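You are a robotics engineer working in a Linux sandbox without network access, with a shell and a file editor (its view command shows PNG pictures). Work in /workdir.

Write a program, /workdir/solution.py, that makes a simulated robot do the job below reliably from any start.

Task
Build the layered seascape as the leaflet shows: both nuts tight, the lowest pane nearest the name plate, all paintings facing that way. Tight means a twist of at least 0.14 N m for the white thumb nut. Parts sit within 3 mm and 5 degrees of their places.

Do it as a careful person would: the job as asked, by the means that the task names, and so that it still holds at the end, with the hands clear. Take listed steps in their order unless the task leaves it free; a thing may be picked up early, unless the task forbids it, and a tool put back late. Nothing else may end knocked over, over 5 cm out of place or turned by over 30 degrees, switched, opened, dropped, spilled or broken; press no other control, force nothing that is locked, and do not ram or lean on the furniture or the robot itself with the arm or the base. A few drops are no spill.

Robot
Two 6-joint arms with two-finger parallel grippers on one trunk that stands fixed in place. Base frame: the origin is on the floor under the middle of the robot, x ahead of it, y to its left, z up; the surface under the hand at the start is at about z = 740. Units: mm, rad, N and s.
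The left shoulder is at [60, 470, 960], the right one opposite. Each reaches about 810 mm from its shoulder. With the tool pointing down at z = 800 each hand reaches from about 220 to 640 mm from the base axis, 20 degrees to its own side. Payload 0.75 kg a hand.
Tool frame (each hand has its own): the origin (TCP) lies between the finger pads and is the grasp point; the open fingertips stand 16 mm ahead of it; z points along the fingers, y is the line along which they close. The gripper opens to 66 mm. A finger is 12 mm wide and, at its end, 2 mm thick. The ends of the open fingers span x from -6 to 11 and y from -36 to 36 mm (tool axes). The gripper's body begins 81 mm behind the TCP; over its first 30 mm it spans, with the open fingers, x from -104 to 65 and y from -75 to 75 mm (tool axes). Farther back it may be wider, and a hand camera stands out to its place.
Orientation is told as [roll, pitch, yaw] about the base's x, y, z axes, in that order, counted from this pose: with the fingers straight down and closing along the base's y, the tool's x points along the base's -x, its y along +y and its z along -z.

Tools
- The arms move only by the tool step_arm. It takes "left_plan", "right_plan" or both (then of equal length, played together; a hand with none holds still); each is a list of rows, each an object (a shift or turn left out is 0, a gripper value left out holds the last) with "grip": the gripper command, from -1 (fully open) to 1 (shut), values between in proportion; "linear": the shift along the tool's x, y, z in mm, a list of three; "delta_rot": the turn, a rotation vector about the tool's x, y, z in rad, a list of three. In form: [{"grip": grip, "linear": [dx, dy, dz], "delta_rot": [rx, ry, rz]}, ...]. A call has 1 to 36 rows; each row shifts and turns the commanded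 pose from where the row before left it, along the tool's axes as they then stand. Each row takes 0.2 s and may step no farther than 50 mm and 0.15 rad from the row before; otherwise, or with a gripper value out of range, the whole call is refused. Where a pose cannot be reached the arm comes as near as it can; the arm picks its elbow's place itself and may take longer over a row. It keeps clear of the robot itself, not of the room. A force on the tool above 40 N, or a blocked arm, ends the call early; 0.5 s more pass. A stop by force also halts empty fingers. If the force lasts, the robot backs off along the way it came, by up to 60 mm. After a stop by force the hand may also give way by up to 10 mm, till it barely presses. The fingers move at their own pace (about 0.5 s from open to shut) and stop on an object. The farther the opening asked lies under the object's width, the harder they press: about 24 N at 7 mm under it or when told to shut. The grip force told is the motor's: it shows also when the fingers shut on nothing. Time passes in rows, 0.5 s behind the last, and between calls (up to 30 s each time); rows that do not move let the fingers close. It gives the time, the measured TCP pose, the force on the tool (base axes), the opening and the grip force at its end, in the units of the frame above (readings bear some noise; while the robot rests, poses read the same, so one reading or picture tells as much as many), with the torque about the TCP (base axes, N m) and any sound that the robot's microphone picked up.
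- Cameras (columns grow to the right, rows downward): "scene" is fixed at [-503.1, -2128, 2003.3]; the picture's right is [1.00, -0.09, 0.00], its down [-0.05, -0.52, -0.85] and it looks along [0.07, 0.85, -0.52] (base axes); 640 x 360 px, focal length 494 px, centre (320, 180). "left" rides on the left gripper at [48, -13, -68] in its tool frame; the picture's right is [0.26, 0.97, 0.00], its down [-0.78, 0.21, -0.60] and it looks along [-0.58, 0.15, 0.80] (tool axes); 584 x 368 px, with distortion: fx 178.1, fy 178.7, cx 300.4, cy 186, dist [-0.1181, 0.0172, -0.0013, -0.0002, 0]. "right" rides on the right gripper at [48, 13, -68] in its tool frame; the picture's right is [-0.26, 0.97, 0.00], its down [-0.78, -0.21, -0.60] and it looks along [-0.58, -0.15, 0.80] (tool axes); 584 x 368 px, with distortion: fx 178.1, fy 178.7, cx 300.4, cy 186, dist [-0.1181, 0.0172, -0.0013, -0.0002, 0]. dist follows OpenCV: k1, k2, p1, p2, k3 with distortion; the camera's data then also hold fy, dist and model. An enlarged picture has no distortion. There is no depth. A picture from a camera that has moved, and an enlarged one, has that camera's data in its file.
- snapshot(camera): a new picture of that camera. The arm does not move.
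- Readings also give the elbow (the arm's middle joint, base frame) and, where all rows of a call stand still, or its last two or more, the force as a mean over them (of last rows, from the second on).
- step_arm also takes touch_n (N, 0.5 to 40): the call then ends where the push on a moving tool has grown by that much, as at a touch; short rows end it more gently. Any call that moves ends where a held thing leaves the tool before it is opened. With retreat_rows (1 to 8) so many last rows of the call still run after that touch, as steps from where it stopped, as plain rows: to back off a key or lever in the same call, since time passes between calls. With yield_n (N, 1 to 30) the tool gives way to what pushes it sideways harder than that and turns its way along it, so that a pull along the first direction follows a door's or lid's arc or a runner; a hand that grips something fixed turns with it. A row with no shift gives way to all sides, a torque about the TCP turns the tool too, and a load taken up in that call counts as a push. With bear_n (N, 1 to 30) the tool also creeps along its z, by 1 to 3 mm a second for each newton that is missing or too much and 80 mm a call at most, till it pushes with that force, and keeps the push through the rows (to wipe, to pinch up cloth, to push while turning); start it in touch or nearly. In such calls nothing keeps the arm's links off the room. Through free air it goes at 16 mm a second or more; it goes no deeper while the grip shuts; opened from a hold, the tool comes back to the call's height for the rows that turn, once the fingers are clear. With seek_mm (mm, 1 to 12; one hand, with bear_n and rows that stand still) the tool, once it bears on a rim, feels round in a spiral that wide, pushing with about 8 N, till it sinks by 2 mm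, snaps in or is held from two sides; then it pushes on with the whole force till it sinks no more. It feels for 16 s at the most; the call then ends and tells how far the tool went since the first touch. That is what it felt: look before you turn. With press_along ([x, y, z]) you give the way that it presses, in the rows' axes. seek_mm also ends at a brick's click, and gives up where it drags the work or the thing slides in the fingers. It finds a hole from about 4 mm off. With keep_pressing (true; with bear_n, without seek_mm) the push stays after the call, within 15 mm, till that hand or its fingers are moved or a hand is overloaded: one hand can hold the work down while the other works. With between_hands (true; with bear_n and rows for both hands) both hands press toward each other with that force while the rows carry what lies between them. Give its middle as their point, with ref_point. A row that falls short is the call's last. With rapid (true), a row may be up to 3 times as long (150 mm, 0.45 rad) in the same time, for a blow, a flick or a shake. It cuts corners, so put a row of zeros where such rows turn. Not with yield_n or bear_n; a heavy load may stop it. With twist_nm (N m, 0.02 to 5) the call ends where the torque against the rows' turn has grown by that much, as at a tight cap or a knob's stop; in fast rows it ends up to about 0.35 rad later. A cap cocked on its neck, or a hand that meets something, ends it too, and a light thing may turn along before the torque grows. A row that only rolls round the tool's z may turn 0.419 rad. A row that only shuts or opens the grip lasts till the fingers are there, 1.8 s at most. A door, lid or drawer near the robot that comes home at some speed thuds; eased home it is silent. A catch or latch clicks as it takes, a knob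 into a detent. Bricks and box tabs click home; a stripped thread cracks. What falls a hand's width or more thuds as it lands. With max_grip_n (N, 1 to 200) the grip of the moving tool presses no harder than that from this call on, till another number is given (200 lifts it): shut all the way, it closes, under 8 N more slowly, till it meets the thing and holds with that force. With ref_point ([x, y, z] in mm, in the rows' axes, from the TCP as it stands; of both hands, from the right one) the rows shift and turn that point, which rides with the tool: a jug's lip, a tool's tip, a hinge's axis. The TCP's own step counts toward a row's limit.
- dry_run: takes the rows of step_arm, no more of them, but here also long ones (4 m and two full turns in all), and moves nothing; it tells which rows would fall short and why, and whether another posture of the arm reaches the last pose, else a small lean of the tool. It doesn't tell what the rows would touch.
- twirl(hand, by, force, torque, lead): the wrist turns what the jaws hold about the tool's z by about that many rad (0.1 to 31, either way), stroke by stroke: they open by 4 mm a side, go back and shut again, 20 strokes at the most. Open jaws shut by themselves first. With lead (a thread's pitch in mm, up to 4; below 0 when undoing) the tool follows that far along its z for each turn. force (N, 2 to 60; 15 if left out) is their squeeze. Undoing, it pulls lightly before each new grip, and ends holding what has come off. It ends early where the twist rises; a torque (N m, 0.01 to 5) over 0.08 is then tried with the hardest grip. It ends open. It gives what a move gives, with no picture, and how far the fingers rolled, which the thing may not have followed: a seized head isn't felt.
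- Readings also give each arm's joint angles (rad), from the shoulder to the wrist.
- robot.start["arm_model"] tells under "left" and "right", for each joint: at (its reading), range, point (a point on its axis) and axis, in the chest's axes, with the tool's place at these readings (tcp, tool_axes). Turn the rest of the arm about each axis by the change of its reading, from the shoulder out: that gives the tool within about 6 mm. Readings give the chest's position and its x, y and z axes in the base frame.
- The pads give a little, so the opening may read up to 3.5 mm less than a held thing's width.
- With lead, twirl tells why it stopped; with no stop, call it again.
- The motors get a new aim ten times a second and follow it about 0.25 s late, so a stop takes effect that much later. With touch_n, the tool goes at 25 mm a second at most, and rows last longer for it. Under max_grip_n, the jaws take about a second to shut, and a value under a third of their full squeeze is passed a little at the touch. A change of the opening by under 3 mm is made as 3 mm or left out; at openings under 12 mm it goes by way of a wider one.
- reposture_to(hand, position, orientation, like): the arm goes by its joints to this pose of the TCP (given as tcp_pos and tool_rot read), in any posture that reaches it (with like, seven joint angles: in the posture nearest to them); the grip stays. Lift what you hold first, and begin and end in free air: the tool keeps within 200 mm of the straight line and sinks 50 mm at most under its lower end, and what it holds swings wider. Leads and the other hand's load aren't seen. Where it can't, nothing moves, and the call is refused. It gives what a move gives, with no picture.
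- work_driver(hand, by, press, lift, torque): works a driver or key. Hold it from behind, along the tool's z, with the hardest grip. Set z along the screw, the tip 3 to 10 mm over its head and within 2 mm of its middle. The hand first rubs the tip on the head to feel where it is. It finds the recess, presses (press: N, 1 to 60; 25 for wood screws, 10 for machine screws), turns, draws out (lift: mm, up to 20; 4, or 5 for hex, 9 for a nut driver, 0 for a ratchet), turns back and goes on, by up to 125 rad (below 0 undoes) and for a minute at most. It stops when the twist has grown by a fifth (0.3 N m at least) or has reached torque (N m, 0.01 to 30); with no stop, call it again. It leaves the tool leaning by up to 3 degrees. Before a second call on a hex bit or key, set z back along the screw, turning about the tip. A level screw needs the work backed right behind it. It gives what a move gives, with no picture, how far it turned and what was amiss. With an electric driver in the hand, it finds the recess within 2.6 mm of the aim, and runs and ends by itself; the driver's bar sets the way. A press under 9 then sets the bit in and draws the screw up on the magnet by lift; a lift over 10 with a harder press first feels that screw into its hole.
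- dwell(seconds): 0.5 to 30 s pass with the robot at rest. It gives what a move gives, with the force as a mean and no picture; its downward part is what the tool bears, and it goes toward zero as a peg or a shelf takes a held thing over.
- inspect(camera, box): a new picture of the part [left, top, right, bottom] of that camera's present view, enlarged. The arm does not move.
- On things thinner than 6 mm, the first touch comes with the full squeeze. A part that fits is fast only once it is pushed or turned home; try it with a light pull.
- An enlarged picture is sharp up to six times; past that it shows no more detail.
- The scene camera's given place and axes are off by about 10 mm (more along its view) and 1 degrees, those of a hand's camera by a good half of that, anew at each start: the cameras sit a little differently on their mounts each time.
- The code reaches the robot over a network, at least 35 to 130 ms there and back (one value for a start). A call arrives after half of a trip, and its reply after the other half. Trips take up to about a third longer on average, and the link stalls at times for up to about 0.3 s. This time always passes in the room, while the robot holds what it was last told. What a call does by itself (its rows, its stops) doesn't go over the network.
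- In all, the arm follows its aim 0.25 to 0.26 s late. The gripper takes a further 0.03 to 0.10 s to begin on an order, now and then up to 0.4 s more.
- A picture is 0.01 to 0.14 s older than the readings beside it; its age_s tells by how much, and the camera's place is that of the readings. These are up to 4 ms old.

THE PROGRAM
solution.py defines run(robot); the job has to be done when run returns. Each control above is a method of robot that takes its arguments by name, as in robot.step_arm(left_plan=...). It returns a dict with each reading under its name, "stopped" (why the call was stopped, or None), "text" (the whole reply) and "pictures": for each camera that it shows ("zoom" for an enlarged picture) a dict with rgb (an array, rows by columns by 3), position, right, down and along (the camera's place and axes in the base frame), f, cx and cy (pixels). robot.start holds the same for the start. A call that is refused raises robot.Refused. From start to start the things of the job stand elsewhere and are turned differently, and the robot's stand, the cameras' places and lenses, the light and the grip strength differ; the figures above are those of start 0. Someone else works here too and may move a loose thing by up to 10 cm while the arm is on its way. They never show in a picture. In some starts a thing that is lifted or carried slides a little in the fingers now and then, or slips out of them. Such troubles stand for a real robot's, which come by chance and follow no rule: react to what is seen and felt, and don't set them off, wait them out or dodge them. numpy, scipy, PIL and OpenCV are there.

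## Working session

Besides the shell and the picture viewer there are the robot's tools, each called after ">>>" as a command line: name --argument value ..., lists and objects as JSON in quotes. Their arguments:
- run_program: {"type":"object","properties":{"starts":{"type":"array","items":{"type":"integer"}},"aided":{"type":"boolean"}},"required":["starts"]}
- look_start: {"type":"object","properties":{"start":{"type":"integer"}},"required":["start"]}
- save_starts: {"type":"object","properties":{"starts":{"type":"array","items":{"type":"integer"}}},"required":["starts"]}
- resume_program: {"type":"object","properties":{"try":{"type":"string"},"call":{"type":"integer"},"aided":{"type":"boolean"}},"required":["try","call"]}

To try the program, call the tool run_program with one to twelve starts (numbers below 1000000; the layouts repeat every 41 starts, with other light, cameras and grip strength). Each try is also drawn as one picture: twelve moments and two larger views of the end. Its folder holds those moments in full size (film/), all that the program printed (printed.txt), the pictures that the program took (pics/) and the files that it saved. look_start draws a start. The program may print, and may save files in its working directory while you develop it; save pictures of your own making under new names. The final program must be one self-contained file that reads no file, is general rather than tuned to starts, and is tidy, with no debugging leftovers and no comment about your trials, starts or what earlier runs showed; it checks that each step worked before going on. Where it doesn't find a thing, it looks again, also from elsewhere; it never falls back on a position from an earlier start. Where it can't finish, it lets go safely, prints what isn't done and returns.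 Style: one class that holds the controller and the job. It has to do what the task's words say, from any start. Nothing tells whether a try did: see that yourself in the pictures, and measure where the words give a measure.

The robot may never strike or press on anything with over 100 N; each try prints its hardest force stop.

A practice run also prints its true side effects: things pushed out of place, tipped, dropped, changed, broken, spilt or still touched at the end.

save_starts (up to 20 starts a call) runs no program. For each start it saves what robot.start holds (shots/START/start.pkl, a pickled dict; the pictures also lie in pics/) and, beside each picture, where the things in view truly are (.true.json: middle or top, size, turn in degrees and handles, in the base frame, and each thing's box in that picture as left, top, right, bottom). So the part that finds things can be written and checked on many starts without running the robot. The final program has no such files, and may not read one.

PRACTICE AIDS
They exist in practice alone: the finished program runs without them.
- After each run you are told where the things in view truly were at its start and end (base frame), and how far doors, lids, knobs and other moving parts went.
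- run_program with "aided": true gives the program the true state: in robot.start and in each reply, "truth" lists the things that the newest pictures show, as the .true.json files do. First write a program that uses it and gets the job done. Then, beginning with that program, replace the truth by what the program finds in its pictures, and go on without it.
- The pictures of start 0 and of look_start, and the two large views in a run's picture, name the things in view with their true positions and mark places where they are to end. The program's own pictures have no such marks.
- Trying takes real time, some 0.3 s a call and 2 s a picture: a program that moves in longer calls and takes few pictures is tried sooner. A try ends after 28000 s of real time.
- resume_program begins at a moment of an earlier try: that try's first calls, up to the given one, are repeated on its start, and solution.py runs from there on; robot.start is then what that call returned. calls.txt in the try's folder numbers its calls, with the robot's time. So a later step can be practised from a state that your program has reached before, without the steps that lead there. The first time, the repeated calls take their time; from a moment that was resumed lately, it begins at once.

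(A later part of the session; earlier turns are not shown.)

>>> run_program --starts '[462,463,464,465,466,467,468,469,470,471,472,473]'

```text
start 462: the program ran to its end; ended at 807 s after 487 calls; force stops 0; side effects: none; picture: runs/036_start462/film.png
truly, at the start (base frame, mm): seascape base middle [480.0, -17.0, 778.0], turned -89.0 degrees; light bar middle [330.0, -19.0, 758.0], turned 1.0 degrees; notched rail middle [489.0, 122.0, 763.0], turned 91.0 degrees; notched rail middle [492.0, -156.0, 763.0], turned -89.0 degrees; sand pane middle [353.0, -294.0, 775.0], turned -89.0 degrees; surf pane middle [333.0, 256.0, 781.0], turned -89.0 degrees; wave pane middle [463.0, -293.0, 787.0], turned -89.0 degrees; boat pane middle [418.0, 257.0, 793.0], turned -89.0 degrees; lighthouse pane middle [503.0, 258.0, 799.0], turned -89.0 degrees; hill pane middle [578.0, -311.0, 805.0], turned -89.0 degrees; sunset pane middle [595.0, 279.0, 811.0], turned -89.0 degrees; white thumb nut middle [294.0, -168.0, 759.0], turned -113.0 degrees; white thumb nut middle [389.0, 334.0, 759.0], turned -65.0 degrees; seascape board middle [550.0, -17.0, 751.0], turned -89.0 degrees
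truly, at the end (base frame, mm): seascape base middle [373.0, -13.0, 778.0], turned -94.0 degrees; light bar middle [373.0, -14.0, 771.0], turned -94.0 degrees; notched rail middle [378.0, 52.0, 785.0], turned 86.0 degrees; notched rail middle [369.0, -79.0, 785.0], turned -94.0 degrees; sand pane middle [307.0, -9.0, 806.0], turned -94.0 degrees; surf pane middle [330.0, -10.0, 812.0], turned -94.0 degrees; wave pane middle [351.0, -12.0, 818.0], turned -94.0 degrees; boat pane middle [373.0, -13.0, 824.0], turned -94.0 degrees; lighthouse pane middle [395.0, -15.0, 830.0], turned -94.0 degrees; hill pane middle [418.0, -17.0, 836.0], turned -94.0 degrees; sunset pane middle [439.0, -18.0, 842.0], turned -94.0 degrees; white thumb nut middle [368.0, -85.0, 807.0], turned -61.0 degrees; white thumb nut middle [378.0, 58.0, 807.0], turned 49.0 degrees; blue glass block middle [575.0, 428.0, 751.0], turned 75.0 degrees; green glass block middle [572.0, 543.0, 751.0], turned -15.0 degrees; blue glass block middle [658.0, 428.0, 751.0], turned -100.0 degrees
The seascape is built.

start 463: the program ran to its end; ended at 884 s after 536 calls; force stops 0; side effects: none; picture: runs/036_start463/film.png
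truly, at the start (base frame, mm): seascape base middle [535.0, 30.0, 778.0], turned -90.0 degrees; light bar middle [385.0, 30.0, 758.0], turned 0.0 degrees; notched rail middle [523.0, 194.0, 763.0], turned -104.0 degrees; notched rail middle [459.0, -184.0, 763.0], turned -166.0 degrees; sand pane middle [405.0, -245.0, 775.0], turned -90.0 degrees; surf pane middle [390.0, 305.0, 781.0], turned -90.0 degrees; wave pane middle [515.0, -245.0, 787.0], turned -90.0 degrees; boat pane middle [475.0, 305.0, 793.0], turned -90.0 degrees; lighthouse pane middle [560.0, 305.0, 799.0], turned -90.0 degrees; hill pane middle [630.0, -265.0, 805.0], turned -90.0 degrees; sunset pane middle [652.0, 325.0, 811.0], turned -90.0 degrees; white thumb nut middle [364.0, -219.0, 759.0], turned -116.0 degrees; white thumb nut middle [345.0, 288.0, 759.0], turned -107.0 degrees; green glass block middle [622.0, 593.0, 751.0], turned -15.0 degrees; blue glass block middle [625.0, 478.0, 751.0], turned 75.0 degrees; panel frame middle [710.0, 770.0, 747.0], turned -90.0 degrees
truly, at the end (base frame, mm): seascape base middle [435.0, 40.0, 778.0], turned -95.0 degrees; light bar middle [434.0, 41.0, 771.0], turned 85.0 degrees; notched rail middle [440.0, 105.0, 785.0], turned 85.0 degrees; notched rail middle [429.0, -25.0, 785.0], turned -95.0 degrees; sand pane middle [369.0, 46.0, 806.0], turned -95.0 degrees; surf pane middle [391.0, 44.0, 812.0], turned -95.0 degrees; wave pane middle [413.0, 42.0, 818.0], turned -95.0 degrees; boat pane middle [435.0, 40.0, 824.0], turned -95.0 degrees; lighthouse pane middle [457.0, 38.0, 830.0], turned -95.0 degrees; hill pane middle [479.0, 36.0, 836.0], turned -95.0 degrees; sunset pane middle [501.0, 34.0, 842.0], turned -95.0 degrees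; white thumb nut middle [428.0, -31.0, 807.0], turned -106.0 degrees; white thumb nut middle [441.0, 111.0, 807.0], turned 163.0 degrees; teal t-shirt middle [524.0, -620.0, 770.0], its own corners (two of the hem, then the upper outer ends) [[446.0, -599.0, 742.0], [512.0, -649.0, 745.0], [511.0, -706.0, 741.0], [468.0, -531.0, 741.0]], the middle of its top edge [622.0, -645.0, 749.0], 18% lying open; blue glass block middle [625.0, 478.0, 751.0], turned 75.0 degrees
The seascape is built.

start 464: the program ran to its end; ended at 891 s after 528 calls; force stops 0; side effects: none; picture: runs/036_start464/film.png
truly, at the start (base frame, mm): seascape base middle [521.0, 11.0, 778.0], turned -90.0 degrees; light bar middle [371.0, 12.0, 758.0], turned 0.0 degrees; notched rail middle [531.0, 151.0, 763.0], turned 90.0 degrees; notched rail middle [531.0, -128.0, 763.0], turned -90.0 degrees; sand pane middle [391.0, -264.0, 775.0], turned -90.0 degrees; surf pane middle [377.0, 287.0, 781.0], turned -90.0 degrees; wave pane middle [501.0, -264.0, 787.0], turned -90.0 degrees; boat pane middle [462.0, 286.0, 793.0], turned -90.0 degrees; lighthouse pane middle [547.0, 286.0, 799.0], turned -90.0 degrees; hill pane middle [616.0, -284.0, 805.0], turned -90.0 degrees; sunset pane middle [639.0, 306.0, 811.0], turned -90.0 degrees; white thumb nut middle [360.0, 180.0, 759.0], turned 64.0 degrees; white thumb nut middle [492.0, 226.0, 759.0], turned 147.0 degrees
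truly, at the end (base frame, mm): seascape base middle [424.0, 20.0, 778.0], turned -93.0 degrees; light bar middle [424.0, 21.0, 771.0], turned 87.0 degrees; notched rail middle [428.0, 86.0, 785.0], turned 87.0 degrees; notched rail middle [421.0, -45.0, 785.0], turned -93.0 degrees; sand pane middle [359.0, 24.0, 806.0], turned -93.0 degrees; surf pane middle [381.0, 23.0, 812.0], turned -93.0 degrees; wave pane middle [403.0, 21.0, 818.0], turned -93.0 degrees; boat pane middle [425.0, 20.0, 824.0], turned -93.0 degrees; lighthouse pane middle [447.0, 19.0, 830.0], turned -93.0 degrees; hill pane middle [469.0, 18.0, 836.0], turned -93.0 degrees; sunset pane middle [491.0, 17.0, 842.0], turned -93.0 degrees; white thumb nut middle [421.0, -51.0, 807.0], turned 165.0 degrees; white thumb nut middle [428.0, 92.0, 807.0], turned -126.0 degrees; teal t-shirt middle [523.0, -620.0, 770.0], its own corners (two of the hem, then the upper outer ends) [[446.0, -599.0, 742.0], [512.0, -649.0, 745.0], [511.0, -706.0, 741.0], [468.0, -531.0, 741.0]], the middle of its top edge [622.0, -645.0, 749.0], 18% lying open; blue glass block middle [625.0, 478.0, 751.0], turned 75.0 degrees
The seascape is built.

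start 465: the program ran to its end; ended at 967 s after 551 calls; force stops 0; side effects: none; picture: runs/036_start465/film.png
truly, at the start (base frame, mm): seascape base middle [523.0, 25.0, 778.0], turned -90.0 degrees; light bar middle [354.0, 41.0, 758.0], turned 167.0 degrees; notched rail middle [532.0, 165.0, 763.0], turned 90.0 degrees; notched rail middle [537.0, -214.0, 763.0], turned -1.0 degrees; sand pane middle [393.0, -250.0, 775.0], turned -90.0 degrees; surf pane middle [377.0, 300.0, 781.0], turned -90.0 degrees; wave pane middle [503.0, -250.0, 787.0], turned -90.0 degrees; boat pane middle [462.0, 300.0, 793.0], turned -90.0 degrees; lighthouse pane middle [547.0, 301.0, 799.0], turned -90.0 degrees; hill pane middle [618.0, -269.0, 805.0], turned -90.0 degrees; sunset pane middle [640.0, 321.0, 811.0], turned -90.0 degrees; white thumb nut middle [371.0, 148.0, 759.0], turned -7.0 degrees; white thumb nut middle [409.0, 204.0, 759.0], turned 140.0 degrees; seascape board middle [593.0, 26.0, 751.0], turned -90.0 degrees
truly, at the end (base frame, mm): seascape base middle [436.0, 30.0, 778.0], turned -97.0 degrees; light bar middle [436.0, 31.0, 771.0], turned -97.0 degrees; notched rail middle [444.0, 95.0, 785.0], turned 83.0 degrees; notched rail middle [428.0, -34.0, 785.0], turned -97.0 degrees; sand pane middle [371.0, 39.0, 806.0], turned -97.0 degrees; surf pane middle [392.0, 36.0, 812.0], turned -97.0 degrees; wave pane middle [414.0, 33.0, 818.0], turned -97.0 degrees; boat pane middle [436.0, 31.0, 824.0], turned -97.0 degrees; lighthouse pane middle [458.0, 28.0, 830.0], turned -97.0 degrees; hill pane middle [480.0, 25.0, 836.0], turned -97.0 degrees; sunset pane middle [501.0, 22.0, 842.0], turned -97.0 degrees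; white thumb nut middle [427.0, -41.0, 807.0], turned 86.0 degrees; white thumb nut middle [445.0, 101.0, 807.0], turned -49.0 degrees; teal t-shirt middle [524.0, -620.0, 770.0], its own corners (two of the hem, then the upper outer ends) [[446.0, -599.0, 742.0], [512.0, -649.0, 745.0], [511.0, -706.0, 741.0], [468.0, -531.0, 741.0]], the middle of its top edge [622.0, -645.0, 749.0], 18% lying open; blue glass block middle [625.0, 478.0, 751.0], turned 75.0 degrees
The seascape is built.

start 466: the program ran to its end; ended at 894 s after 522 calls; force stops 0; side effects: none; picture: runs/036_start466/film.png
truly, at the start (base frame, mm): seascape base middle [532.0, 32.0, 778.0], turned -89.0 degrees; light bar middle [361.0, -61.0, 758.0], turned -169.0 degrees; notched rail middle [540.0, 171.0, 763.0], turned 91.0 degrees; notched rail middle [543.0, -107.0, 763.0], turned -89.0 degrees; sand pane middle [405.0, -245.0, 775.0], turned -89.0 degrees; surf pane middle [383.0, 305.0, 781.0], turned -89.0 degrees; wave pane middle [515.0, -244.0, 787.0], turned -89.0 degrees; boat pane middle [468.0, 306.0, 793.0], turned -89.0 degrees; lighthouse pane middle [553.0, 307.0, 799.0], turned -89.0 degrees; hill pane middle [630.0, -262.0, 805.0], turned -89.0 degrees; sunset pane middle [646.0, 328.0, 811.0], turned -89.0 degrees; white thumb nut middle [438.0, -195.0, 759.0], turned -32.0 degrees; white thumb nut middle [415.0, 205.0, 759.0], turned -178.0 degrees; seascape board middle [602.0, 33.0, 751.0], turned -89.0 degrees
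truly, at the end (base frame, mm): seascape base middle [420.0, 27.0, 778.0], turned -92.0 degrees; light bar middle [420.0, 27.0, 771.0], turned -91.0 degrees; notched rail middle [422.0, 92.0, 785.0], turned 88.0 degrees; notched rail middle [418.0, -39.0, 785.0], turned -92.0 degrees; sand pane middle [354.0, 29.0, 806.0], turned -92.0 degrees; surf pane middle [377.0, 28.0, 812.0], turned -92.0 degrees; wave pane middle [398.0, 28.0, 818.0], turned -92.0 degrees; boat pane middle [420.0, 27.0, 824.0], turned -92.0 degrees; lighthouse pane middle [442.0, 27.0, 830.0], turned -92.0 degrees; hill pane middle [464.0, 26.0, 836.0], turned -92.0 degrees; sunset pane middle [486.0, 25.0, 842.0], turned -92.0 degrees; white thumb nut middle [418.0, -45.0, 807.0], turned 166.0 degrees; white thumb nut middle [422.0, 98.0, 807.0], turned 10.0 degrees; teal t-shirt middle [523.0, -620.0, 770.0], its own corners (two of the hem, then the upper outer ends) [[446.0, -599.0, 742.0], [512.0, -649.0, 745.0], [511.0, -706.0, 741.0], [468.0, -531.0, 741.0]], the middle of its top edge [622.0, -645.0, 749.0], 18% lying open; blue glass block middle [625.0, 478.0, 751.0], turned 75.0 degrees
The seascape is built.

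start 467: the program ran to its end; ended at 869 s after 505 calls; force stops 0; side effects: none; picture: runs/036_start467/film.png
truly, at the start (base frame, mm): seascape base middle [492.0, -42.0, 778.0], turned -88.0 degrees; light bar middle [342.0, -47.0, 758.0], turned 2.0 degrees; notched rail middle [497.0, 98.0, 763.0], turned 92.0 degrees; notched rail middle [507.0, -180.0, 763.0], turned -88.0 degrees; sand pane middle [371.0, -321.0, 775.0], turned -88.0 degrees; surf pane middle [337.0, 228.0, 781.0], turned -88.0 degrees; wave pane middle [481.0, -317.0, 787.0], turned -88.0 degrees; boat pane middle [422.0, 231.0, 793.0], turned -88.0 degrees; lighthouse pane middle [507.0, 234.0, 799.0], turned -88.0 degrees; hill pane middle [597.0, -333.0, 805.0], turned -88.0 degrees; sunset pane middle [599.0, 257.0, 811.0], turned -88.0 degrees; white thumb nut middle [505.0, -230.0, 759.0], turned 91.0 degrees; white thumb nut middle [386.0, 254.0, 759.0], turned -42.0 degrees; seascape board middle [562.0, -39.0, 751.0], turned -88.0 degrees; seascape leaflet middle [733.0, -33.0, 883.0], turned -88.0 degrees
truly, at the end (base frame, mm): seascape base middle [397.0, -10.0, 778.0], turned -91.0 degrees; light bar middle [397.0, -10.0, 771.0], turned -91.0 degrees; notched rail middle [399.0, 55.0, 785.0], turned 89.0 degrees; notched rail middle [396.0, -76.0, 785.0], turned -91.0 degrees; sand pane middle [332.0, -9.0, 806.0], turned -91.0 degrees; surf pane middle [353.0, -10.0, 812.0], turned -91.0 degrees; wave pane middle [375.0, -10.0, 818.0], turned -91.0 degrees; boat pane middle [397.0, -10.0, 824.0], turned -91.0 degrees; lighthouse pane middle [419.0, -10.0, 830.0], turned -91.0 degrees; hill pane middle [441.0, -11.0, 836.0], turned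 -91.0 degrees; sunset pane middle [464.0, -11.0, 842.0], turned -91.0 degrees; white thumb nut middle [396.0, -82.0, 807.0], turned 19.0 degrees; white thumb nut middle [398.0, 61.0, 807.0], turned -131.0 degrees; blue glass block middle [575.0, 428.0, 751.0], turned 75.0 degrees; teal t-shirt middle [473.0, -670.0, 770.0], its own corners (two of the hem, then the upper outer ends) [[396.0, -649.0, 742.0], [462.0, -699.0, 745.0], [461.0, -756.0, 741.0], [418.0, -581.0, 741.0]], the middle of its top edge [572.0, -695.0, 749.0], 18% lying open
The seascape is built.

start 468: the program ran to its end; ended at 895 s after 512 calls; force stops 0; side effects: none; picture: runs/036_start468/film.png
truly, at the start (base frame, mm): seascape base middle [448.0, 120.0, 778.0], turned -86.0 degrees; light bar middle [304.0, 75.0, 758.0], turned 4.0 degrees; notched rail middle [448.0, 259.0, 763.0], turned 94.0 degrees; notched rail middle [441.0, -57.0, 763.0], turned 88.0 degrees; sand pane middle [338.0, -164.0, 775.0], turned -86.0 degrees; surf pane middle [284.0, 384.0, 781.0], turned -86.0 degrees; wave pane middle [447.0, -156.0, 787.0], turned -86.0 degrees; boat pane middle [368.0, 390.0, 793.0], turned -86.0 degrees; lighthouse pane middle [453.0, 396.0, 799.0], turned -86.0 degrees; hill pane middle [563.0, -168.0, 805.0], turned -86.0 degrees; sunset pane middle [544.0, 422.0, 811.0], turned -86.0 degrees; white thumb nut middle [517.0, -129.0, 759.0], turned -38.0 degrees; white thumb nut middle [414.0, 307.0, 759.0], turned -129.0 degrees; seascape board middle [518.0, 125.0, 751.0], turned -86.0 degrees; seascape leaflet middle [689.0, 137.0, 883.0], turned -86.0 degrees
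truly, at the end (base frame, mm): seascape base middle [378.0, 82.0, 778.0], turned -92.0 degrees; light bar middle [377.0, 82.0, 771.0], turned 88.0 degrees; notched rail middle [375.0, 17.0, 785.0], turned -92.0 degrees; notched rail middle [380.0, 147.0, 785.0], turned 88.0 degrees; sand pane middle [312.0, 84.0, 806.0], turned -92.0 degrees; surf pane middle [334.0, 84.0, 812.0], turned -92.0 degrees; wave pane middle [356.0, 83.0, 818.0], turned -92.0 degrees; boat pane middle [377.0, 82.0, 824.0], turned -92.0 degrees; lighthouse pane middle [399.0, 81.0, 830.0], turned -92.0 degrees; hill pane middle [422.0, 81.0, 836.0], turned -92.0 degrees; sunset pane middle [444.0, 80.0, 842.0], turned -92.0 degrees; white thumb nut middle [375.0, 11.0, 807.0], turned 69.0 degrees; white thumb nut middle [380.0, 153.0, 807.0], turned 43.0 degrees; teal t-shirt middle [423.0, -520.0, 770.0], its own corners (two of the hem, then the upper outer ends) [[346.0, -499.0, 742.0], [412.0, -549.0, 745.0], [411.0, -606.0, 741.0], [368.0, -431.0, 741.0]], the middle of its top edge [522.0, -545.0, 749.0], 18% lying open; seascape board middle [518.0, 125.0, 751.0], turned -86.0 degrees; blue glass block middle [525.0, 578.0, 751.0], turned 75.0 degrees
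The seascape is built.

start 469: the program ran to its end; ended at 933 s after 541 calls; force stops 0; side effects: none; picture: runs/036_start469/film.png
truly, at the start (base frame, mm): seascape base middle [508.0, -47.0, 778.0], turned -177.0 degrees; light bar middle [304.0, -105.0, 758.0], turned -2.0 degrees; notched rail middle [495.0, 117.0, 763.0], turned 89.0 degrees; notched rail middle [443.0, -177.0, 763.0], turned 92.0 degrees; sand pane middle [345.0, -294.0, 775.0], turned -91.0 degrees; surf pane middle [343.0, 256.0, 781.0], turned -91.0 degrees; wave pane middle [455.0, -296.0, 787.0], turned -91.0 degrees; boat pane middle [428.0, 254.0, 793.0], turned -91.0 degrees; lighthouse pane middle [513.0, 252.0, 799.0], turned -91.0 degrees; hill pane middle [569.0, -319.0, 805.0], turned -91.0 degrees; sunset pane middle [606.0, 270.0, 811.0], turned -91.0 degrees; white thumb nut middle [380.0, -279.0, 759.0], turned -171.0 degrees; white thumb nut middle [388.0, 326.0, 759.0], turned 110.0 degrees; seascape board middle [551.0, -24.0, 751.0], turned -91.0 degrees; seascape leaflet middle [723.0, -28.0, 883.0], turned -91.0 degrees
truly, at the end (base frame, mm): seascape base middle [376.0, -15.0, 778.0], turned -101.0 degrees; light bar middle [376.0, -15.0, 771.0], turned -101.0 degrees; notched rail middle [389.0, 49.0, 785.0], turned 79.0 degrees; notched rail middle [363.0, -79.0, 785.0], turned -101.0 degrees; sand pane middle [312.0, -2.0, 806.0], turned -101.0 degrees; surf pane middle [333.0, -6.0, 812.0], turned -101.0 degrees; wave pane middle [354.0, -10.0, 818.0], turned -102.0 degrees; boat pane middle [376.0, -15.0, 824.0], turned -102.0 degrees; lighthouse pane middle [398.0, -19.0, 830.0], turned -102.0 degrees; hill pane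 middle [420.0, -24.0, 836.0], turned -102.0 degrees; sunset pane middle [441.0, -28.0, 842.0], turned -101.0 degrees; white thumb nut middle [362.0, -85.0, 807.0], turned -166.0 degrees; white thumb nut middle [390.0, 55.0, 807.0], turned -171.0 degrees; blue glass block middle [575.0, 428.0, 751.0], turned 75.0 degrees; green glass block middle [572.0, 543.0, 751.0], turned -15.0 degrees; teal t-shirt middle [474.0, -670.0, 770.0], its own corners (two of the hem, then the upper outer ends) [[396.0, -649.0, 742.0], [462.0, -699.0, 745.0], [461.0, -756.0, 741.0], [419.0, -581.0, 741.0]], the middle of its top edge [572.0, -695.0, 749.0], 18% lying open
The seascape is built.

start 470: the program ran to its end; ended at 1105 s after 657 calls; force stops 0; side effects: none; picture: runs/036_start470/film.png
truly, at the start (base frame, mm): seascape base middle [485.0, -20.0, 778.0], turned -90.0 degrees; light bar middle [313.0, -47.0, 758.0], turned 4.0 degrees; notched rail middle [495.0, 119.0, 763.0], turned 90.0 degrees; notched rail middle [495.0, -159.0, 763.0], turned -90.0 degrees; sand pane middle [355.0, -295.0, 775.0], turned -90.0 degrees; surf pane middle [340.0, 255.0, 781.0], turned -90.0 degrees; wave pane middle [465.0, -295.0, 787.0], turned -90.0 degrees; boat pane middle [425.0, 255.0, 793.0], turned -90.0 degrees; lighthouse pane middle [510.0, 255.0, 799.0], turned -90.0 degrees; hill pane middle [580.0, -315.0, 805.0], turned -90.0 degrees; sunset pane middle [602.0, 275.0, 811.0], turned -90.0 degrees; white thumb nut middle [417.0, 356.0, 759.0], turned -9.0 degrees; seascape board middle [555.0, -20.0, 751.0], turned -90.0 degrees; seascape leaflet middle [727.0, -20.0, 883.0], turned -90.0 degrees
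truly, at the end (base frame, mm): seascape base middle [394.0, 0.0, 778.0], turned -98.0 degrees; light bar middle [394.0, 1.0, 771.0], turned -98.0 degrees; notched rail middle [404.0, 65.0, 785.0], turned 82.0 degrees; notched rail middle [385.0, -65.0, 785.0], turned -98.0 degrees; sand pane middle [330.0, 10.0, 806.0], turned -98.0 degrees; surf pane middle [352.0, 7.0, 812.0], turned -98.0 degrees; wave pane middle [373.0, 3.0, 818.0], turned -98.0 degrees; boat pane middle [395.0, 0.0, 824.0], turned -98.0 degrees; lighthouse pane middle [417.0, -3.0, 830.0], turned -98.0 degrees; hill pane middle [438.0, -6.0, 836.0], turned -98.0 degrees; sunset pane middle [460.0, -9.0, 842.0], turned -98.0 degrees; white thumb nut middle [384.0, -70.0, 807.0], turned 169.0 degrees; white thumb nut middle [405.0, 71.0, 807.0], turned 157.0 degrees; blue glass block middle [575.0, 428.0, 751.0], turned 75.0 degrees; green glass block middle [572.0, 543.0, 751.0], turned -15.0 degrees
The seascape is built.

start 471: the program ran to its end; ended at 895 s after 529 calls; force stops 0; side effects: none; picture: runs/036_start471/film.png
truly, at the start (base frame, mm): seascape base middle [474.0, 180.0, 778.0], turned -90.0 degrees; light bar middle [328.0, 205.0, 758.0], turned 172.0 degrees; notched rail middle [485.0, 319.0, 763.0], turned 90.0 degrees; notched rail middle [483.0, 41.0, 763.0], turned -90.0 degrees; sand pane middle [342.0, -94.0, 775.0], turned -90.0 degrees; surf pane middle [331.0, 456.0, 781.0], turned -90.0 degrees; wave pane middle [452.0, -95.0, 787.0], turned -90.0 degrees; boat pane middle [416.0, 455.0, 793.0], turned -90.0 degrees; lighthouse pane middle [501.0, 455.0, 799.0], turned -90.0 degrees; hill pane middle [566.0, -116.0,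 805.0], turned -90.0 degrees; sunset pane middle [594.0, 474.0, 811.0], turned -90.0 degrees; white thumb nut middle [285.0, 53.0, 759.0], turned -82.0 degrees; white thumb nut middle [326.0, 89.0, 759.0], turned -125.0 degrees; seascape board middle [544.0, 179.0, 751.0], turned -90.0 degrees; seascape leaflet middle [715.0, 178.0, 883.0], turned -90.0 degrees
truly, at the end (base frame, mm): seascape base middle [376.0, 118.0, 778.0], turned -93.0 degrees; light bar middle [377.0, 118.0, 771.0], turned 87.0 degrees; notched rail middle [380.0, 183.0, 785.0], turned 87.0 degrees; notched rail middle [374.0, 53.0, 785.0], turned -93.0 degrees; sand pane middle [311.0, 121.0, 806.0], turned -92.0 degrees; surf pane middle [333.0, 120.0, 812.0], turned -93.0 degrees; wave pane middle [355.0, 119.0, 818.0], turned -93.0 degrees; boat pane middle [377.0, 118.0, 824.0], turned -93.0 degrees; lighthouse pane middle [399.0, 117.0, 830.0], turned -93.0 degrees; hill pane middle [421.0, 116.0, 836.0], turned -93.0 degrees; sunset pane middle [442.0, 115.0, 842.0], turned -93.0 degrees; white thumb nut middle [380.0, 189.0, 807.0], turned 103.0 degrees; white thumb nut middle [373.0, 47.0, 807.0], turned 55.0 degrees; teal t-shirt middle [473.0, -470.0, 770.0], its own corners (two of the hem, then the upper outer ends) [[396.0, -449.0, 742.0], [462.0, -499.0, 745.0], [461.0, -556.0, 741.0], [418.0, -381.0, 741.0]], the middle of its top edge [572.0, -495.0, 749.0], 18% lying open; seascape board middle [544.0, 179.0, 751.0], turned -90.0 degrees
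The seascape is built.

start 472: the program ran to its end; ended at 876 s after 512 calls; force stops 0; side effects: none; picture: runs/036_start472/film.png
truly, at the start (base frame, mm): seascape base middle [481.0, -36.0, 778.0], turned -90.0 degrees; light bar middle [310.0, 88.0, 758.0], turned 14.0 degrees; notched rail middle [492.0, 103.0, 763.0], turned 90.0 degrees; notched rail middle [496.0, -187.0, 763.0], turned -76.0 degrees; sand pane middle [350.0, -310.0, 775.0], turned -90.0 degrees; surf pane middle [337.0, 240.0, 781.0], turned -90.0 degrees; wave pane middle [460.0, -311.0, 787.0], turned -90.0 degrees; boat pane middle [422.0, 239.0, 793.0], turned -90.0 degrees; lighthouse pane middle [507.0, 239.0, 799.0], turned -90.0 degrees; hill pane middle [575.0, -331.0, 805.0], turned -90.0 degrees; sunset pane middle [600.0, 259.0, 811.0], turned -90.0 degrees; white thumb nut middle [297.0, -282.0, 759.0], turned -56.0 degrees; white thumb nut middle [377.0, 316.0, 759.0], turned 124.0 degrees; seascape board middle [551.0, -36.0, 751.0], turned -90.0 degrees; seascape leaflet middle [723.0, -37.0, 883.0], turned -90.0 degrees; teal t-shirt middle [473.0, -670.0, 770.0], its own corners (two of the hem, then the upper outer ends) [[396.0, -649.0, 742.0], [462.0, -699.0, 745.0], [461.0, -756.0, 741.0], [418.0, -581.0, 741.0]], the middle of its top edge [572.0, -695.0, 749.0], 18% lying open
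truly, at the end (base frame, mm): seascape base middle [382.0, 2.0, 778.0], turned -97.0 degrees; light bar middle [382.0, 2.0, 771.0], turned -97.0 degrees; notched rail middle [390.0, 67.0, 785.0], turned 83.0 degrees; notched rail middle [374.0, -63.0, 785.0], turned -97.0 degrees; sand pane middle [317.0, 11.0, 806.0], turned -97.0 degrees; surf pane middle [338.0, 8.0, 812.0], turned -97.0 degrees; wave pane middle [360.0, 5.0, 818.0], turned -97.0 degrees; boat pane middle [382.0, 2.0, 824.0], turned -97.0 degrees; lighthouse pane middle [404.0, 0.0, 830.0], turned -97.0 degrees; hill pane middle [426.0, -4.0, 836.0], turned -97.0 degrees; sunset pane middle [447.0, -6.0, 842.0], turned -97.0 degrees; white thumb nut middle [373.0, -69.0, 807.0], turned 129.0 degrees; white thumb nut middle [391.0, 73.0, 807.0], turned -146.0 degrees; blue glass block middle [575.0, 428.0, 751.0], turned 75.0 degrees; green glass block middle [572.0, 543.0, 751.0], turned -15.0 degrees; teal t-shirt middle [473.0, -670.0, 770.0], its own corners (two of the hem, then the upper outer ends) [[396.0, -649.0, 742.0], [462.0, -699.0, 745.0], [461.0, -756.0, 741.0], [418.0, -581.0, 741.0]], the middle of its top edge [572.0, -695.0, 749.0], 18% lying open
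The seascape is built.

start 473: the program ran to its end; ended at 818 s after 491 calls; force stops 0; side effects: none; picture: runs/036_start473/film.png
truly, at the start (base frame, mm): seascape base middle [484.0, 30.0, 778.0], turned -88.0 degrees; light bar middle [352.0, -14.0, 758.0], turned 4.0 degrees; notched rail middle [490.0, 169.0, 763.0], turned 92.0 degrees; notched rail middle [498.0, -109.0, 763.0], turned -88.0 degrees; sand pane middle [362.0, -249.0, 775.0], turned -88.0 degrees; surf pane middle [331.0, 301.0, 781.0], turned -88.0 degrees; wave pane middle [472.0, -246.0, 787.0], turned -88.0 degrees; boat pane middle [416.0, 303.0, 793.0], turned -88.0 degrees; lighthouse pane middle [501.0, 305.0, 799.0], turned -88.0 degrees; hill pane middle [587.0, -262.0, 805.0], turned -88.0 degrees; sunset pane middle [593.0, 328.0, 811.0], turned -88.0 degrees; white thumb nut middle [407.0, -164.0, 759.0], turned -111.0 degrees; white thumb nut middle [313.0, 141.0, 759.0], turned -162.0 degrees; seascape board middle [554.0, 32.0, 751.0], turned -88.0 degrees; teal t-shirt middle [473.0, -570.0, 770.0], its own corners (two of the hem, then the upper outer ends) [[396.0, -549.0, 742.0], [462.0, -599.0, 745.0], [461.0, -656.0, 741.0], [418.0, -481.0, 741.0]], the middle of its top edge [572.0, -595.0, 749.0], 18% lying open; seascape leaflet middle [726.0, 37.0, 883.0], turned -88.0 degrees
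truly, at the end (base frame, mm): seascape base middle [395.0, 17.0, 778.0], turned -91.0 degrees; light bar middle [395.0, 18.0, 771.0], turned 89.0 degrees; notched rail middle [396.0, 83.0, 785.0], turned 89.0 degrees; notched rail middle [395.0, -48.0, 785.0], turned -91.0 degrees; sand pane middle [329.0, 18.0, 806.0], turned -91.0 degrees; surf pane middle [352.0, 18.0, 812.0], turned -91.0 degrees; wave pane middle [373.0, 18.0, 818.0], turned -91.0 degrees; boat pane middle [395.0, 17.0, 824.0], turned -91.0 degrees; lighthouse pane middle [417.0, 17.0, 830.0], turned -91.0 degrees; hill pane middle [439.0, 17.0, 836.0], turned -91.0 degrees; sunset pane middle [461.0, 16.0, 842.0], turned -91.0 degrees; white thumb nut middle [394.0, -54.0, 807.0], turned -108.0 degrees; white thumb nut middle [396.0, 89.0, 807.0], turned 21.0 degrees; teal t-shirt middle [473.0, -570.0, 770.0], its own corners (two of the hem, then the upper outer ends) [[396.0, -549.0, 742.0], [462.0, -599.0, 745.0], [461.0, -656.0, 741.0], [418.0, -481.0, 741.0]], the middle of its top edge [572.0, -595.0, 749.0], 18% lying open; blue glass block middle [575.0, 528.0, 751.0], turned 75.0 degrees
The seascape is built.
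```

```bash
cd /workdir && cp /tmp/final_036.py fallback_036.py && ls runs/036_start462 runs/036_start462/film | head -40; sed -n 150,175p runs/036_start462/calls.txt | cut -c1-300; cat src/c_core.py
```

```text
runs/036_start462:
calls.txt
film
film.png
pics
printed.txt
solution.py

runs/036_start462/film:
00_0s.png
01_26s.png
02_74s.png
03_110s.png
04_155s.png
05_193s.png
06_272s.png
07_341s.png
08_470s.png
09_581s.png
10_759s.png
11_807s.png
150 257.8 s step_arm
151 257.8 s snapshot
152 260.1 s step_arm
153 261.1 s step_arm
154 262.3 s step_arm
155 262.4 s snapshot
156 264.8 s step_arm
157 266.0 s step_arm
158 267.2 s step_arm
159 267.2 s snapshot
160 271.7 s step_arm
161 275.7 s step_arm
162 275.7 s snapshot
163 277.8 s step_arm
164 279.0 s step_arm
165 280.1 s step_arm
166 280.2 s snapshot
167 284.7 s step_arm
168 288.7 s step_arm
169 288.7 s snapshot
170 290.9 s step_arm
171 292.0 s step_arm
172 293.0 s step_arm
173 293.1 s snapshot
174 297.6 s step_arm
175 301.6 s step_arm


# Prior spread of an arm's errors: joint zeros, sag, shoulder, camera mount, lens, passing slack.
ARM_SPREAD = np.r_[[0.025] * 3, [0.035] * 2, 0.05, 0.002, 0.003, 0.02, 0.02, 0.004, 0.004, 2.0,
                   [0.01] * 3, 4.0, 4.0, 9.0, 0.01, 0.01, 0.01, 0.0012, 0.0015, 0.0015, [0.003] * 3]
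ZEROS, SAG, ROOT, MOUNT, LENS, SLACK = (slice(a, b) for a, b in itertools.pairwise((0, 6, 10, 13, 19, 22, 28)))

# What no single fit is trusted beyond: turn, shift, lens (as variances).
FIT_FLOOR = np.array([0.0015] * 3 + [0.15] * 3 + [0.001] * 3) ** 2


def resting(M, shift, yaw, tilt=0.003):
    """Covariance of the pose of a thing that lies on something level, or with a greater tilt, on anything."""
    return spread_about(inv(move(M[:3, 3])) @ M, [tilt, tilt, yaw, shift, shift, 80 * tilt])


def spread_about(M, deviations):
    """Covariance of a thing's pose M, from deviations about the axes of the frame that M is given in."""
    change = adjoint(inv(M)) * deviations
    return change @ change.T


IN_HOLDER = np.diag([0.003, 0.003, 0.005, 2.0, 0.5, 0.3]) ** 2
LEANING = spread_about(move(-6 * Z), [0.04, 0, 0, 0, 0, 0])             # of a pane in a slot
IN_SEAT = np.diag([0.004, 0.003, 0.004, 0.4, 0.4, 0.2]) ** 2
ASKEW = np.diag([0.04, 0.03, 0.01, 1.0, 1.0, 2.0]) ** 2    # of a thing that may have missed its seat
SLIP = np.array([0.003, 0.03, 0.003, 2.0, 0.15, 2.0])      # of a held thing, about the tool's axes

# Where the left hand looks from: x, y, z, and in degrees its yaw and its lean ahead and outward.
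SURVEY = ((310, 320, 1000, 0, 0, 0), (330, 200, 960, 70, 10, -20), (320, 120, 990, 20, 12, 0),
          (400, 130, 1000, -90, 0, 0), (440, 110, 980, -30, 25, -15), (600, 280, 1010, -90, 18, 0),
          (480, 330, 1010, -20, 5, 0))


HOVER = 35.0                                # the hand looks from this far over a grasp
SPREAD = 16.0                               # the jaws open this much wider than a thing
SCOOP_OPENING = 38.0                        # of the jaws, as one finger slips under a lying pane
STROKE = 2.75                               # the wrist rolls this far to either side
NUT_TWIST = 0.14                            # N m
FREE_RUN = 36.0                             # a nut surely turns this far before it meets the rail

LEANS = np.arange(-56, 57, 8)               # of the tool in a grasp, in degrees

BAR_SEATS = flat(0, 0, np.array([0, pi]), CHANNEL_FLOOR)


def rail_seat(side):
    return flat(0, side * (PIN_Y - RAIL_HOLE_Y), (1 - side) * pi / 2, DECK)


def nut_seats(side):
    return flat(0, side * PIN_Y, np.arange(6) * pi / 3, DECK + RAIL_HEIGHT)


def pane_seat(number):
    return flat((number - 3) * PITCH, 0, -pi / 2, DECK + NOTCH_FLOOR)


# Ways into the seats. A row holds roll and pitch in degrees, the shift, the height of the lowest corner,
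# and how far the wrist sways the part along and across itself. A tilted part enters with one corner,
# well inside, and then moves over to the walls beside that corner.
BAR_WAY = ((10, 2.5, -2, 2, 12, 0, 0), (10, 2.5, -2, 2, 6.3, 0, 0), (10, 2.5, 1, -1, 6.3, 0, 0),
           (2, 0.5, 0.7, -0.7, 4.5, 0, 0), (0, 0, 0, 0, 2.5, 0, 0))
RAIL_WAY = tuple((0, 0, 0, 0, height, 0, 0) for height in (37, 28, 17, 8)) + ((0, 0, 0, 1, 0, 0, 0),)
NUT_WAY = ((0, 0, 0, 0, 11, 0, 0), (0, 0, 0, 0, 7, 0, 0), (0, 0, 0, 0, 3.8, 0, 0), (0, 0, 0, 0, 3.8, 3, 3))
PANE_WAY = ((0, 6, -4.5, 0, 21, 0, 0), (0, 6, -4.5, 0, 10, 1, 4), (0, 6, 3, 0, 10, 0, 0),
            (0, 0, 2.5, 0, 9, 1.5, 4), (0, 0, 0.5, 0, 1, 0, 0))
BETWEEN_NUTS_WAY = ((0, 6, -4.5, 0, 39, 0, 0), (0, 6, -4.5, 0, 28, 0, 0), (0, 6, 3.5, 0, 28, 0, 0),
                    (0, 3, 3, 0, 21, 0, 0), (0, 3, 2, 0, 10, 1, 4), (0, 0, 0.5, 0, 6, 1.5, 4), (0, 0, 0, 0, 1, 0, 0))


def ways_in(thing):
    """The thing's poses on its way in, in the frame of its seat: one way for each corner that may lead."""
    steps = np.array([np.array(thing.way)[:, :5] * (y, x, x, y, 1) for x in (1, -1) for y in (1, -1)])
    turns = pose(radians(steps[..., :3]) * [1, 1, 0])
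    return move(steps[..., 2:] - carry(turns, thing.shape.corners)[..., 2:].min(-2) * Z) @ turns


def cramp(gap):
    """The cost of so little room round a hand."""
    return 0.6 * max(7 - gap, 0) + 3 * max(4 - gap, 0) if gap > -2 else np.inf


def upright_only(thing):
    """Rules out the grasps that can't spin the thing about its axis."""
    distance = np.where(thing.grasps[:, 2, 2] < -0.999, norm(thing.grasps[:, :3, 3], axis=1), np.inf)
    return np.where(distance < distance.min() + 1, 0, np.inf)


class SeascapeBuilder:
    """Controller and job."""

    def __init__(self, robot):
        self.robot = robot
        self.reply = robot.start
        self.state = np.zeros(2 * len(ARM_SPREAD))
        self.cov = np.diag(np.tile(ARM_SPREAD, 2) ** 2)
        self.things = []
        self.arms = {}
        for number, hand in enumerate(SIDE):
            q = backward(hand, reading_pose(self.reply, hand))
            self.arms[hand] = Record(block=np.arange(len(ARM_SPREAD)) + number * len(ARM_SPREAD),
                                     q=q, slack_at=q, aim=q, way=np.zeros(6), trim=np.zeros((2, 6)),
                                     synced=False, held=None, failed=[])
        for hand, arm in self.arms.items():
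            arm.wide = self.view_of(hand, robot.start["pictures"][hand])
        both_ways, all_round = (0, pi), np.arange(24) * pi / 12
        from_below = np.outer((1, -1), np.arange(75, 151, 15))
        nut_grasps = np.vstack([grasps(0, (11, 15, 19.5), all_round, LEANS), grasps(0, 11, all_round, from_below)])
        self.base = self.add("base", base_model(), least_size=25, least_share=0.6,
                             grasps=grasps((-40, -20, 0, 20, 40), DECK + 9, both_ways, LEANS[2:-2]), width=22)
        self.board = self.add("board", board_model(), least_size=25, least_share=0.5)
        self.leaflet = self.add("leaflet", leaflet_model())
        self.bar = self.add("light bar", bar_model(), least_size=12, least_share=0.6, feature=whiteness,
                            grasps=grasps((-40, -20, 0, 20, 40), 14.5, both_ways, LEANS), width=22,
                            way=BAR_WAY, short=7.3)
        self.rails = [self.add("rail", rail_model(), least_size=15, least_share=0.52, feature=brownness,
                               grasps=grasps((-55, -33, -11, 11, 33, 55), (16, 23), both_ways, LEANS), width=33.5,
                               way=RAIL_WAY, short=5.5) for _ in range(2)]
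        self.nuts = [self.add("nut", nut_model(), least_size=4, least_share=0.55, feature=whiteness,
                              grasps=nut_grasps, width=20.7, way=NUT_WAY, short=10.5) for _ in range(2)]
        self.panes = [self.add(name + " pane", pane_model(height, *painting), least_size=15, least_share=0.5,
                               grasps=grasps((-20, -10, 0, 10, 20), height - 11, both_ways, LEANS), width=5,
                               way=BETWEEN_NUTS_WAY if name == "boat" else PANE_WAY, short=5.5)
                      for name, (height, *painting) in PANES.items()]

    # ------------------------------------------------------------ estimation

    def bend(self, hand, q, errors):
        """How far the joints truly are from their readings."""
        sag = np.zeros(errors.shape[:-1] + (6,))
        sag[..., 1:5] = errors[..., SAG]
        return errors[..., ZEROS] + errors[..., SLACK] + sag * weight_torques(hand, q)

    def root(self, hand, errors):
        lean = errors[..., ROOT]
        return pose(lean * [1, 1, 0], shoulder(hand) + lean * Z) @ move(-shoulder(hand))

    def tool(self, hand, q=None, state=None):
        """Where the tool truly is at these joint readings."""
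        arm = self.arms[hand]
        q = arm.q if q is None else q
        errors = (self.state if state is None else state)[..., arm.block]
        return self.root(hand, errors) @ forward(hand, q + self.bend(hand, q, errors))

    def joints(self, hand, M):
        """The joint readings at which the tool truly is at M."""
        errors = self.state[self.arms[hand].block]
        q = backward(hand, inv(self.root(hand, errors)) @ M)
        return q - self.bend(hand, q, errors)

    def camera(self, view, state=None):
        state = self.state if state is None else state
        mount = untwist(state[..., self.arms[view.hand].block[MOUNT]])
        return self.tool(view.hand, view.q, state) @ view.mount @ mount

    def lens(self, view, state=None):
        return (self.state if state is None else state)[..., self.arms[view.hand].block[LENS]]

    def frame(self, carrier, state=None):
        """The pose of a hand or a thing; with None, of the room."""
        state = self.state if state is None else state
        if carrier is None:
            return np.eye(4)
        if isinstance(carrier, str):
            return self.tool(carrier, state=state)
        return self.frame(carrier.carrier, state) @ carrier.pose @ untwist(state[..., carrier.block])

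    def add(self, name, shape, **more):
        """A new thing, not yet found.

        A picture shows it if it bears out least_share of at least least_size of its edges; feature makes it
        stand out in a top view. It is gripped at this width, and is in its seat if less than short above that.
        """
        size = len(self.state)
        self.state, self.cov = np.pad(self.state, (0, 6)), np.pad(self.cov, (0, 6))
        thing = Record(name=name, kind=name.split()[-1], shape=shape, block=np.arange(size, size + 6),
                       carrier=None, pose=None, **more)
        self.things.append(thing)
        return thing

    def known(self, thing):
        return thing.pose is not None and (not isinstance(thing.carrier, Record) or self.known(thing.carrier))

    def put(self, thing, carrier, M, spread):
        """Forgets where the thing was: it is at M in its carrier's frame."""
        thing.carrier, thing.pose = carrier, M
        self.cov[thing.block] = self.cov[:, thing.block] = 0
        self.doubt(thing, spread)

    def doubt(self, thing, spread):
        self.cov[np.ix_(thing.block, thing.block)] += spread

    def expect(self, view, place, about=None):
        """The pose in the camera's frame, the lens, and their slopes over the state.

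        place gives the pose in the room for a stack of states.
        """
        states = self.state + 1e-5 * np.eye(len(self.state) + 1)[:, 1:]
        M = inv(self.camera(view, states)) @ place(states)
        values = np.c_[twist(inv(M[0] if about is None else about) @ M), self.lens(view, states)]
        return M[0], values[0], (values[1:] - values[0]).T / 1e-5

    def blockers(self, view, thing):
        """What may hide the thing, in the camera's frame."""
        back = inv(self.camera(view))
        result = [(other.shape.outer, back @ self.frame(other))
                  for other in self.things if other is not thing and self.known(other)]
        return result + [(hulls, back @ self.tool(hand, q)) for hand, q, hulls in view.hands]

    def sight(self, view, shape, place, blockers, more=0):
        """Fits a shape near where it is expected; more adds to the covariance of its pose."""
        self.attend(view.hand, view.q)
        M, values, slopes = self.expect(view, place)
        spread = slopes @ self.cov @ slopes.T + np.diag(FIT_FLOOR)
        spread[:6, :6] += more
        return fit_edges(view, shape, M, values[6:], spread, blockers)

    def absorb(self, view, place, fit):
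        """Kalman update with a fit."""
        soften = inv(np.eye(9) + fit.information * FIT_FLOOR)
        information, push = soften @ fit.information, soften @ fit.push
        before = self.state
        for _ in range(2):
            _, values, slopes = self.expect(view, place, fit.pose)
            miss = values - np.r_[np.zeros(6), fit.lens] + slopes @ (before - self.state)
            gain = self.cov @ slopes.T @ inv(np.eye(9) + information @ slopes @ self.cov @ slopes.T)
            self.state = before + gain @ (push - information @ miss)
        self.cov -= gain @ information @ slopes @ self.cov
        self.cov = (self.cov + self.cov.T) / 2
        for thing in self.things:
            if thing.pose is not None:
                thing.pose = thing.pose @ untwist(self.state[thing.block])
            self.state[thing.block] = 0

    def telling(self, view, thing, fit):
        """Whether a fit rests on enough of the thing. A pane must show its face, except to the hand that holds it."""
        if fit is None or fit.size < thing.least_size:
            return False
        ray = carry(fit.pose, thing.shape.middle)
        return thing.kind != "pane" or thing.carrier == view.hand or abs(ray @ fit.pose[:3, 1]) > 0.27 * norm(ray)

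    def see(self, view, thing, motion=None):
        """Takes in what the picture tells of the thing. False if it isn't there, None if out of sight.

        motion is the covariance of a usual move since it was last seen; far less and far more are tried too.
        """
        def place(states):
            return self.frame(thing, states)
        blockers, options = self.blockers(view, thing), []
        for more, handicap in [(0, 0)] if motion is None else [(0.01 * motion, 0), (motion, 0.04), (16 * motion, 0.18)]:
            fit = self.sight(view, thing.shape, place, blockers, more)
            if self.telling(view, thing, fit):
                options.append((fit.share - 0.04 * max(fit.surprise - 3.5, 0), handicap, fit, more))
        if not options:
            return None
        merit, handicap, fit, more = max(options, key=lambda option: option[0] - option[1])
        if merit - min(handicap, 0.08) < thing.least_share:
            return False
        self.doubt(thing, more)
        self.absorb(view, place, fit)
        return True

    def see_in(self, views, thing, motion):
        """Takes in pictures of a thing that may have moved before the first of them; true if one shows it."""
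        seen = False
        for view in views:
            seen = self.see(view, thing, None if seen else motion) or seen
        return seen

    def see_fingers(self, *views):
        """The fingertips show how the camera sits on the hand."""
        def place(states, depth=0):
            return self.tool(view.hand, view.q, states) @ move(depth * view.mount[:3, 2])
        view = Record(**{**vars(views[-1]), "image": np.percentile([v.image for v in views], 70, 0)})
        shape = fingers_model(self.opening(view.hand))
        fits = [self.sight(view, shape, functools.partial(place, depth=depth), []) for depth in (0, -12, 12, -24, 24)]
        fits = [fit for fit in fits if fit is not None and fit.share > 0.6]
        if fits:
            self.absorb(view, place, max(fits, key=lambda fit: fit.share - 0.02 * fit.surprise))

    def view_of(self, hand, picture):
        axes = np.eye(4)
        axes[:3] = np.array([picture[key] for key in ("right", "down", "along", "position")]).T
        hands = [(name, arm.q, [planes_of(corners) - [0, 0, 0, 1 if name == hand else 4]
                                for corners in hand_solids(self.opening(name))[:4 if name == hand else None]])
                 for name, arm in self.arms.items()]
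        return Record(hand=hand, q=self.arms[hand].q, image=picture["rgb"].astype(np.float32), hands=hands,
                      mount=inv(reading_pose(self.reply, hand)) @ untwist(twist(axes)),
                      focal=np.array([picture["f"], picture.get("fy", picture["f"])]),
                      centre=np.array([picture["cx"], picture["cy"]]) - 0.5,
                      dist=picture.get("dist", np.zeros(5)))

    def opening(self, hand):
        return self.reply[hand + "_opening"]

    def attend(self, hand, q):
        """Makes the arm's slack that of this posture: it changes as the arm moves."""
        arm = self.arms[hand]
        travel = abs(q - arm.slack_at).max()
        if travel > 0.002:
            slack, kept = arm.block[SLACK], 0.95 * np.exp(-travel / 0.6)
            self.state[slack] *= kept
            self.cov[slack] *= kept
            self.cov[:, slack] *= kept
            self.cov[slack, slack] += (1 - kept ** 2) * ARM_SPREAD[SLACK] ** 2
            arm.slack_at = q

    def call(self, control, **arguments):
        reply = getattr(self.robot, control)(**arguments)
        if "left_tcp_pos" in reply:
            self.reply = reply
            for hand, arm in self.arms.items():
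                arm.q = backward(hand, reading_pose(reply, hand))
                self.attend(hand, arm.q)
        return reply

    def photograph(self, hand, points=None):
        """A new picture: of the whole view, or enlarged round these points of the room."""
        arm = self.arms[hand]
        if points is None:
            return self.view_of(hand, self.call("snapshot", camera=hand)["pictures"][hand])
        wide = Record(**{**vars(arm.wide), "q": arm.q})
        pixels = project(wide, carry(inv(self.camera(wide)), points), self.lens(wide))
        size = np.array(wide.image.shape[1::-1])
        low, high = np.clip(pixels.min(0) - 8, 0, size), np.clip(pixels.max(0) + 8, 0, size)
        half = size * np.clip(((high - low) / size).max(), 0.2, 1) / 2
        middle = np.clip((low + high) / 2, half, size - half)
        part = [int(round(v)) for v in np.r_[middle - half, middle + half]]
        return self.view_of(hand, self.call("inspect", camera=hand, box=part)["pictures"]["zoom"])
```

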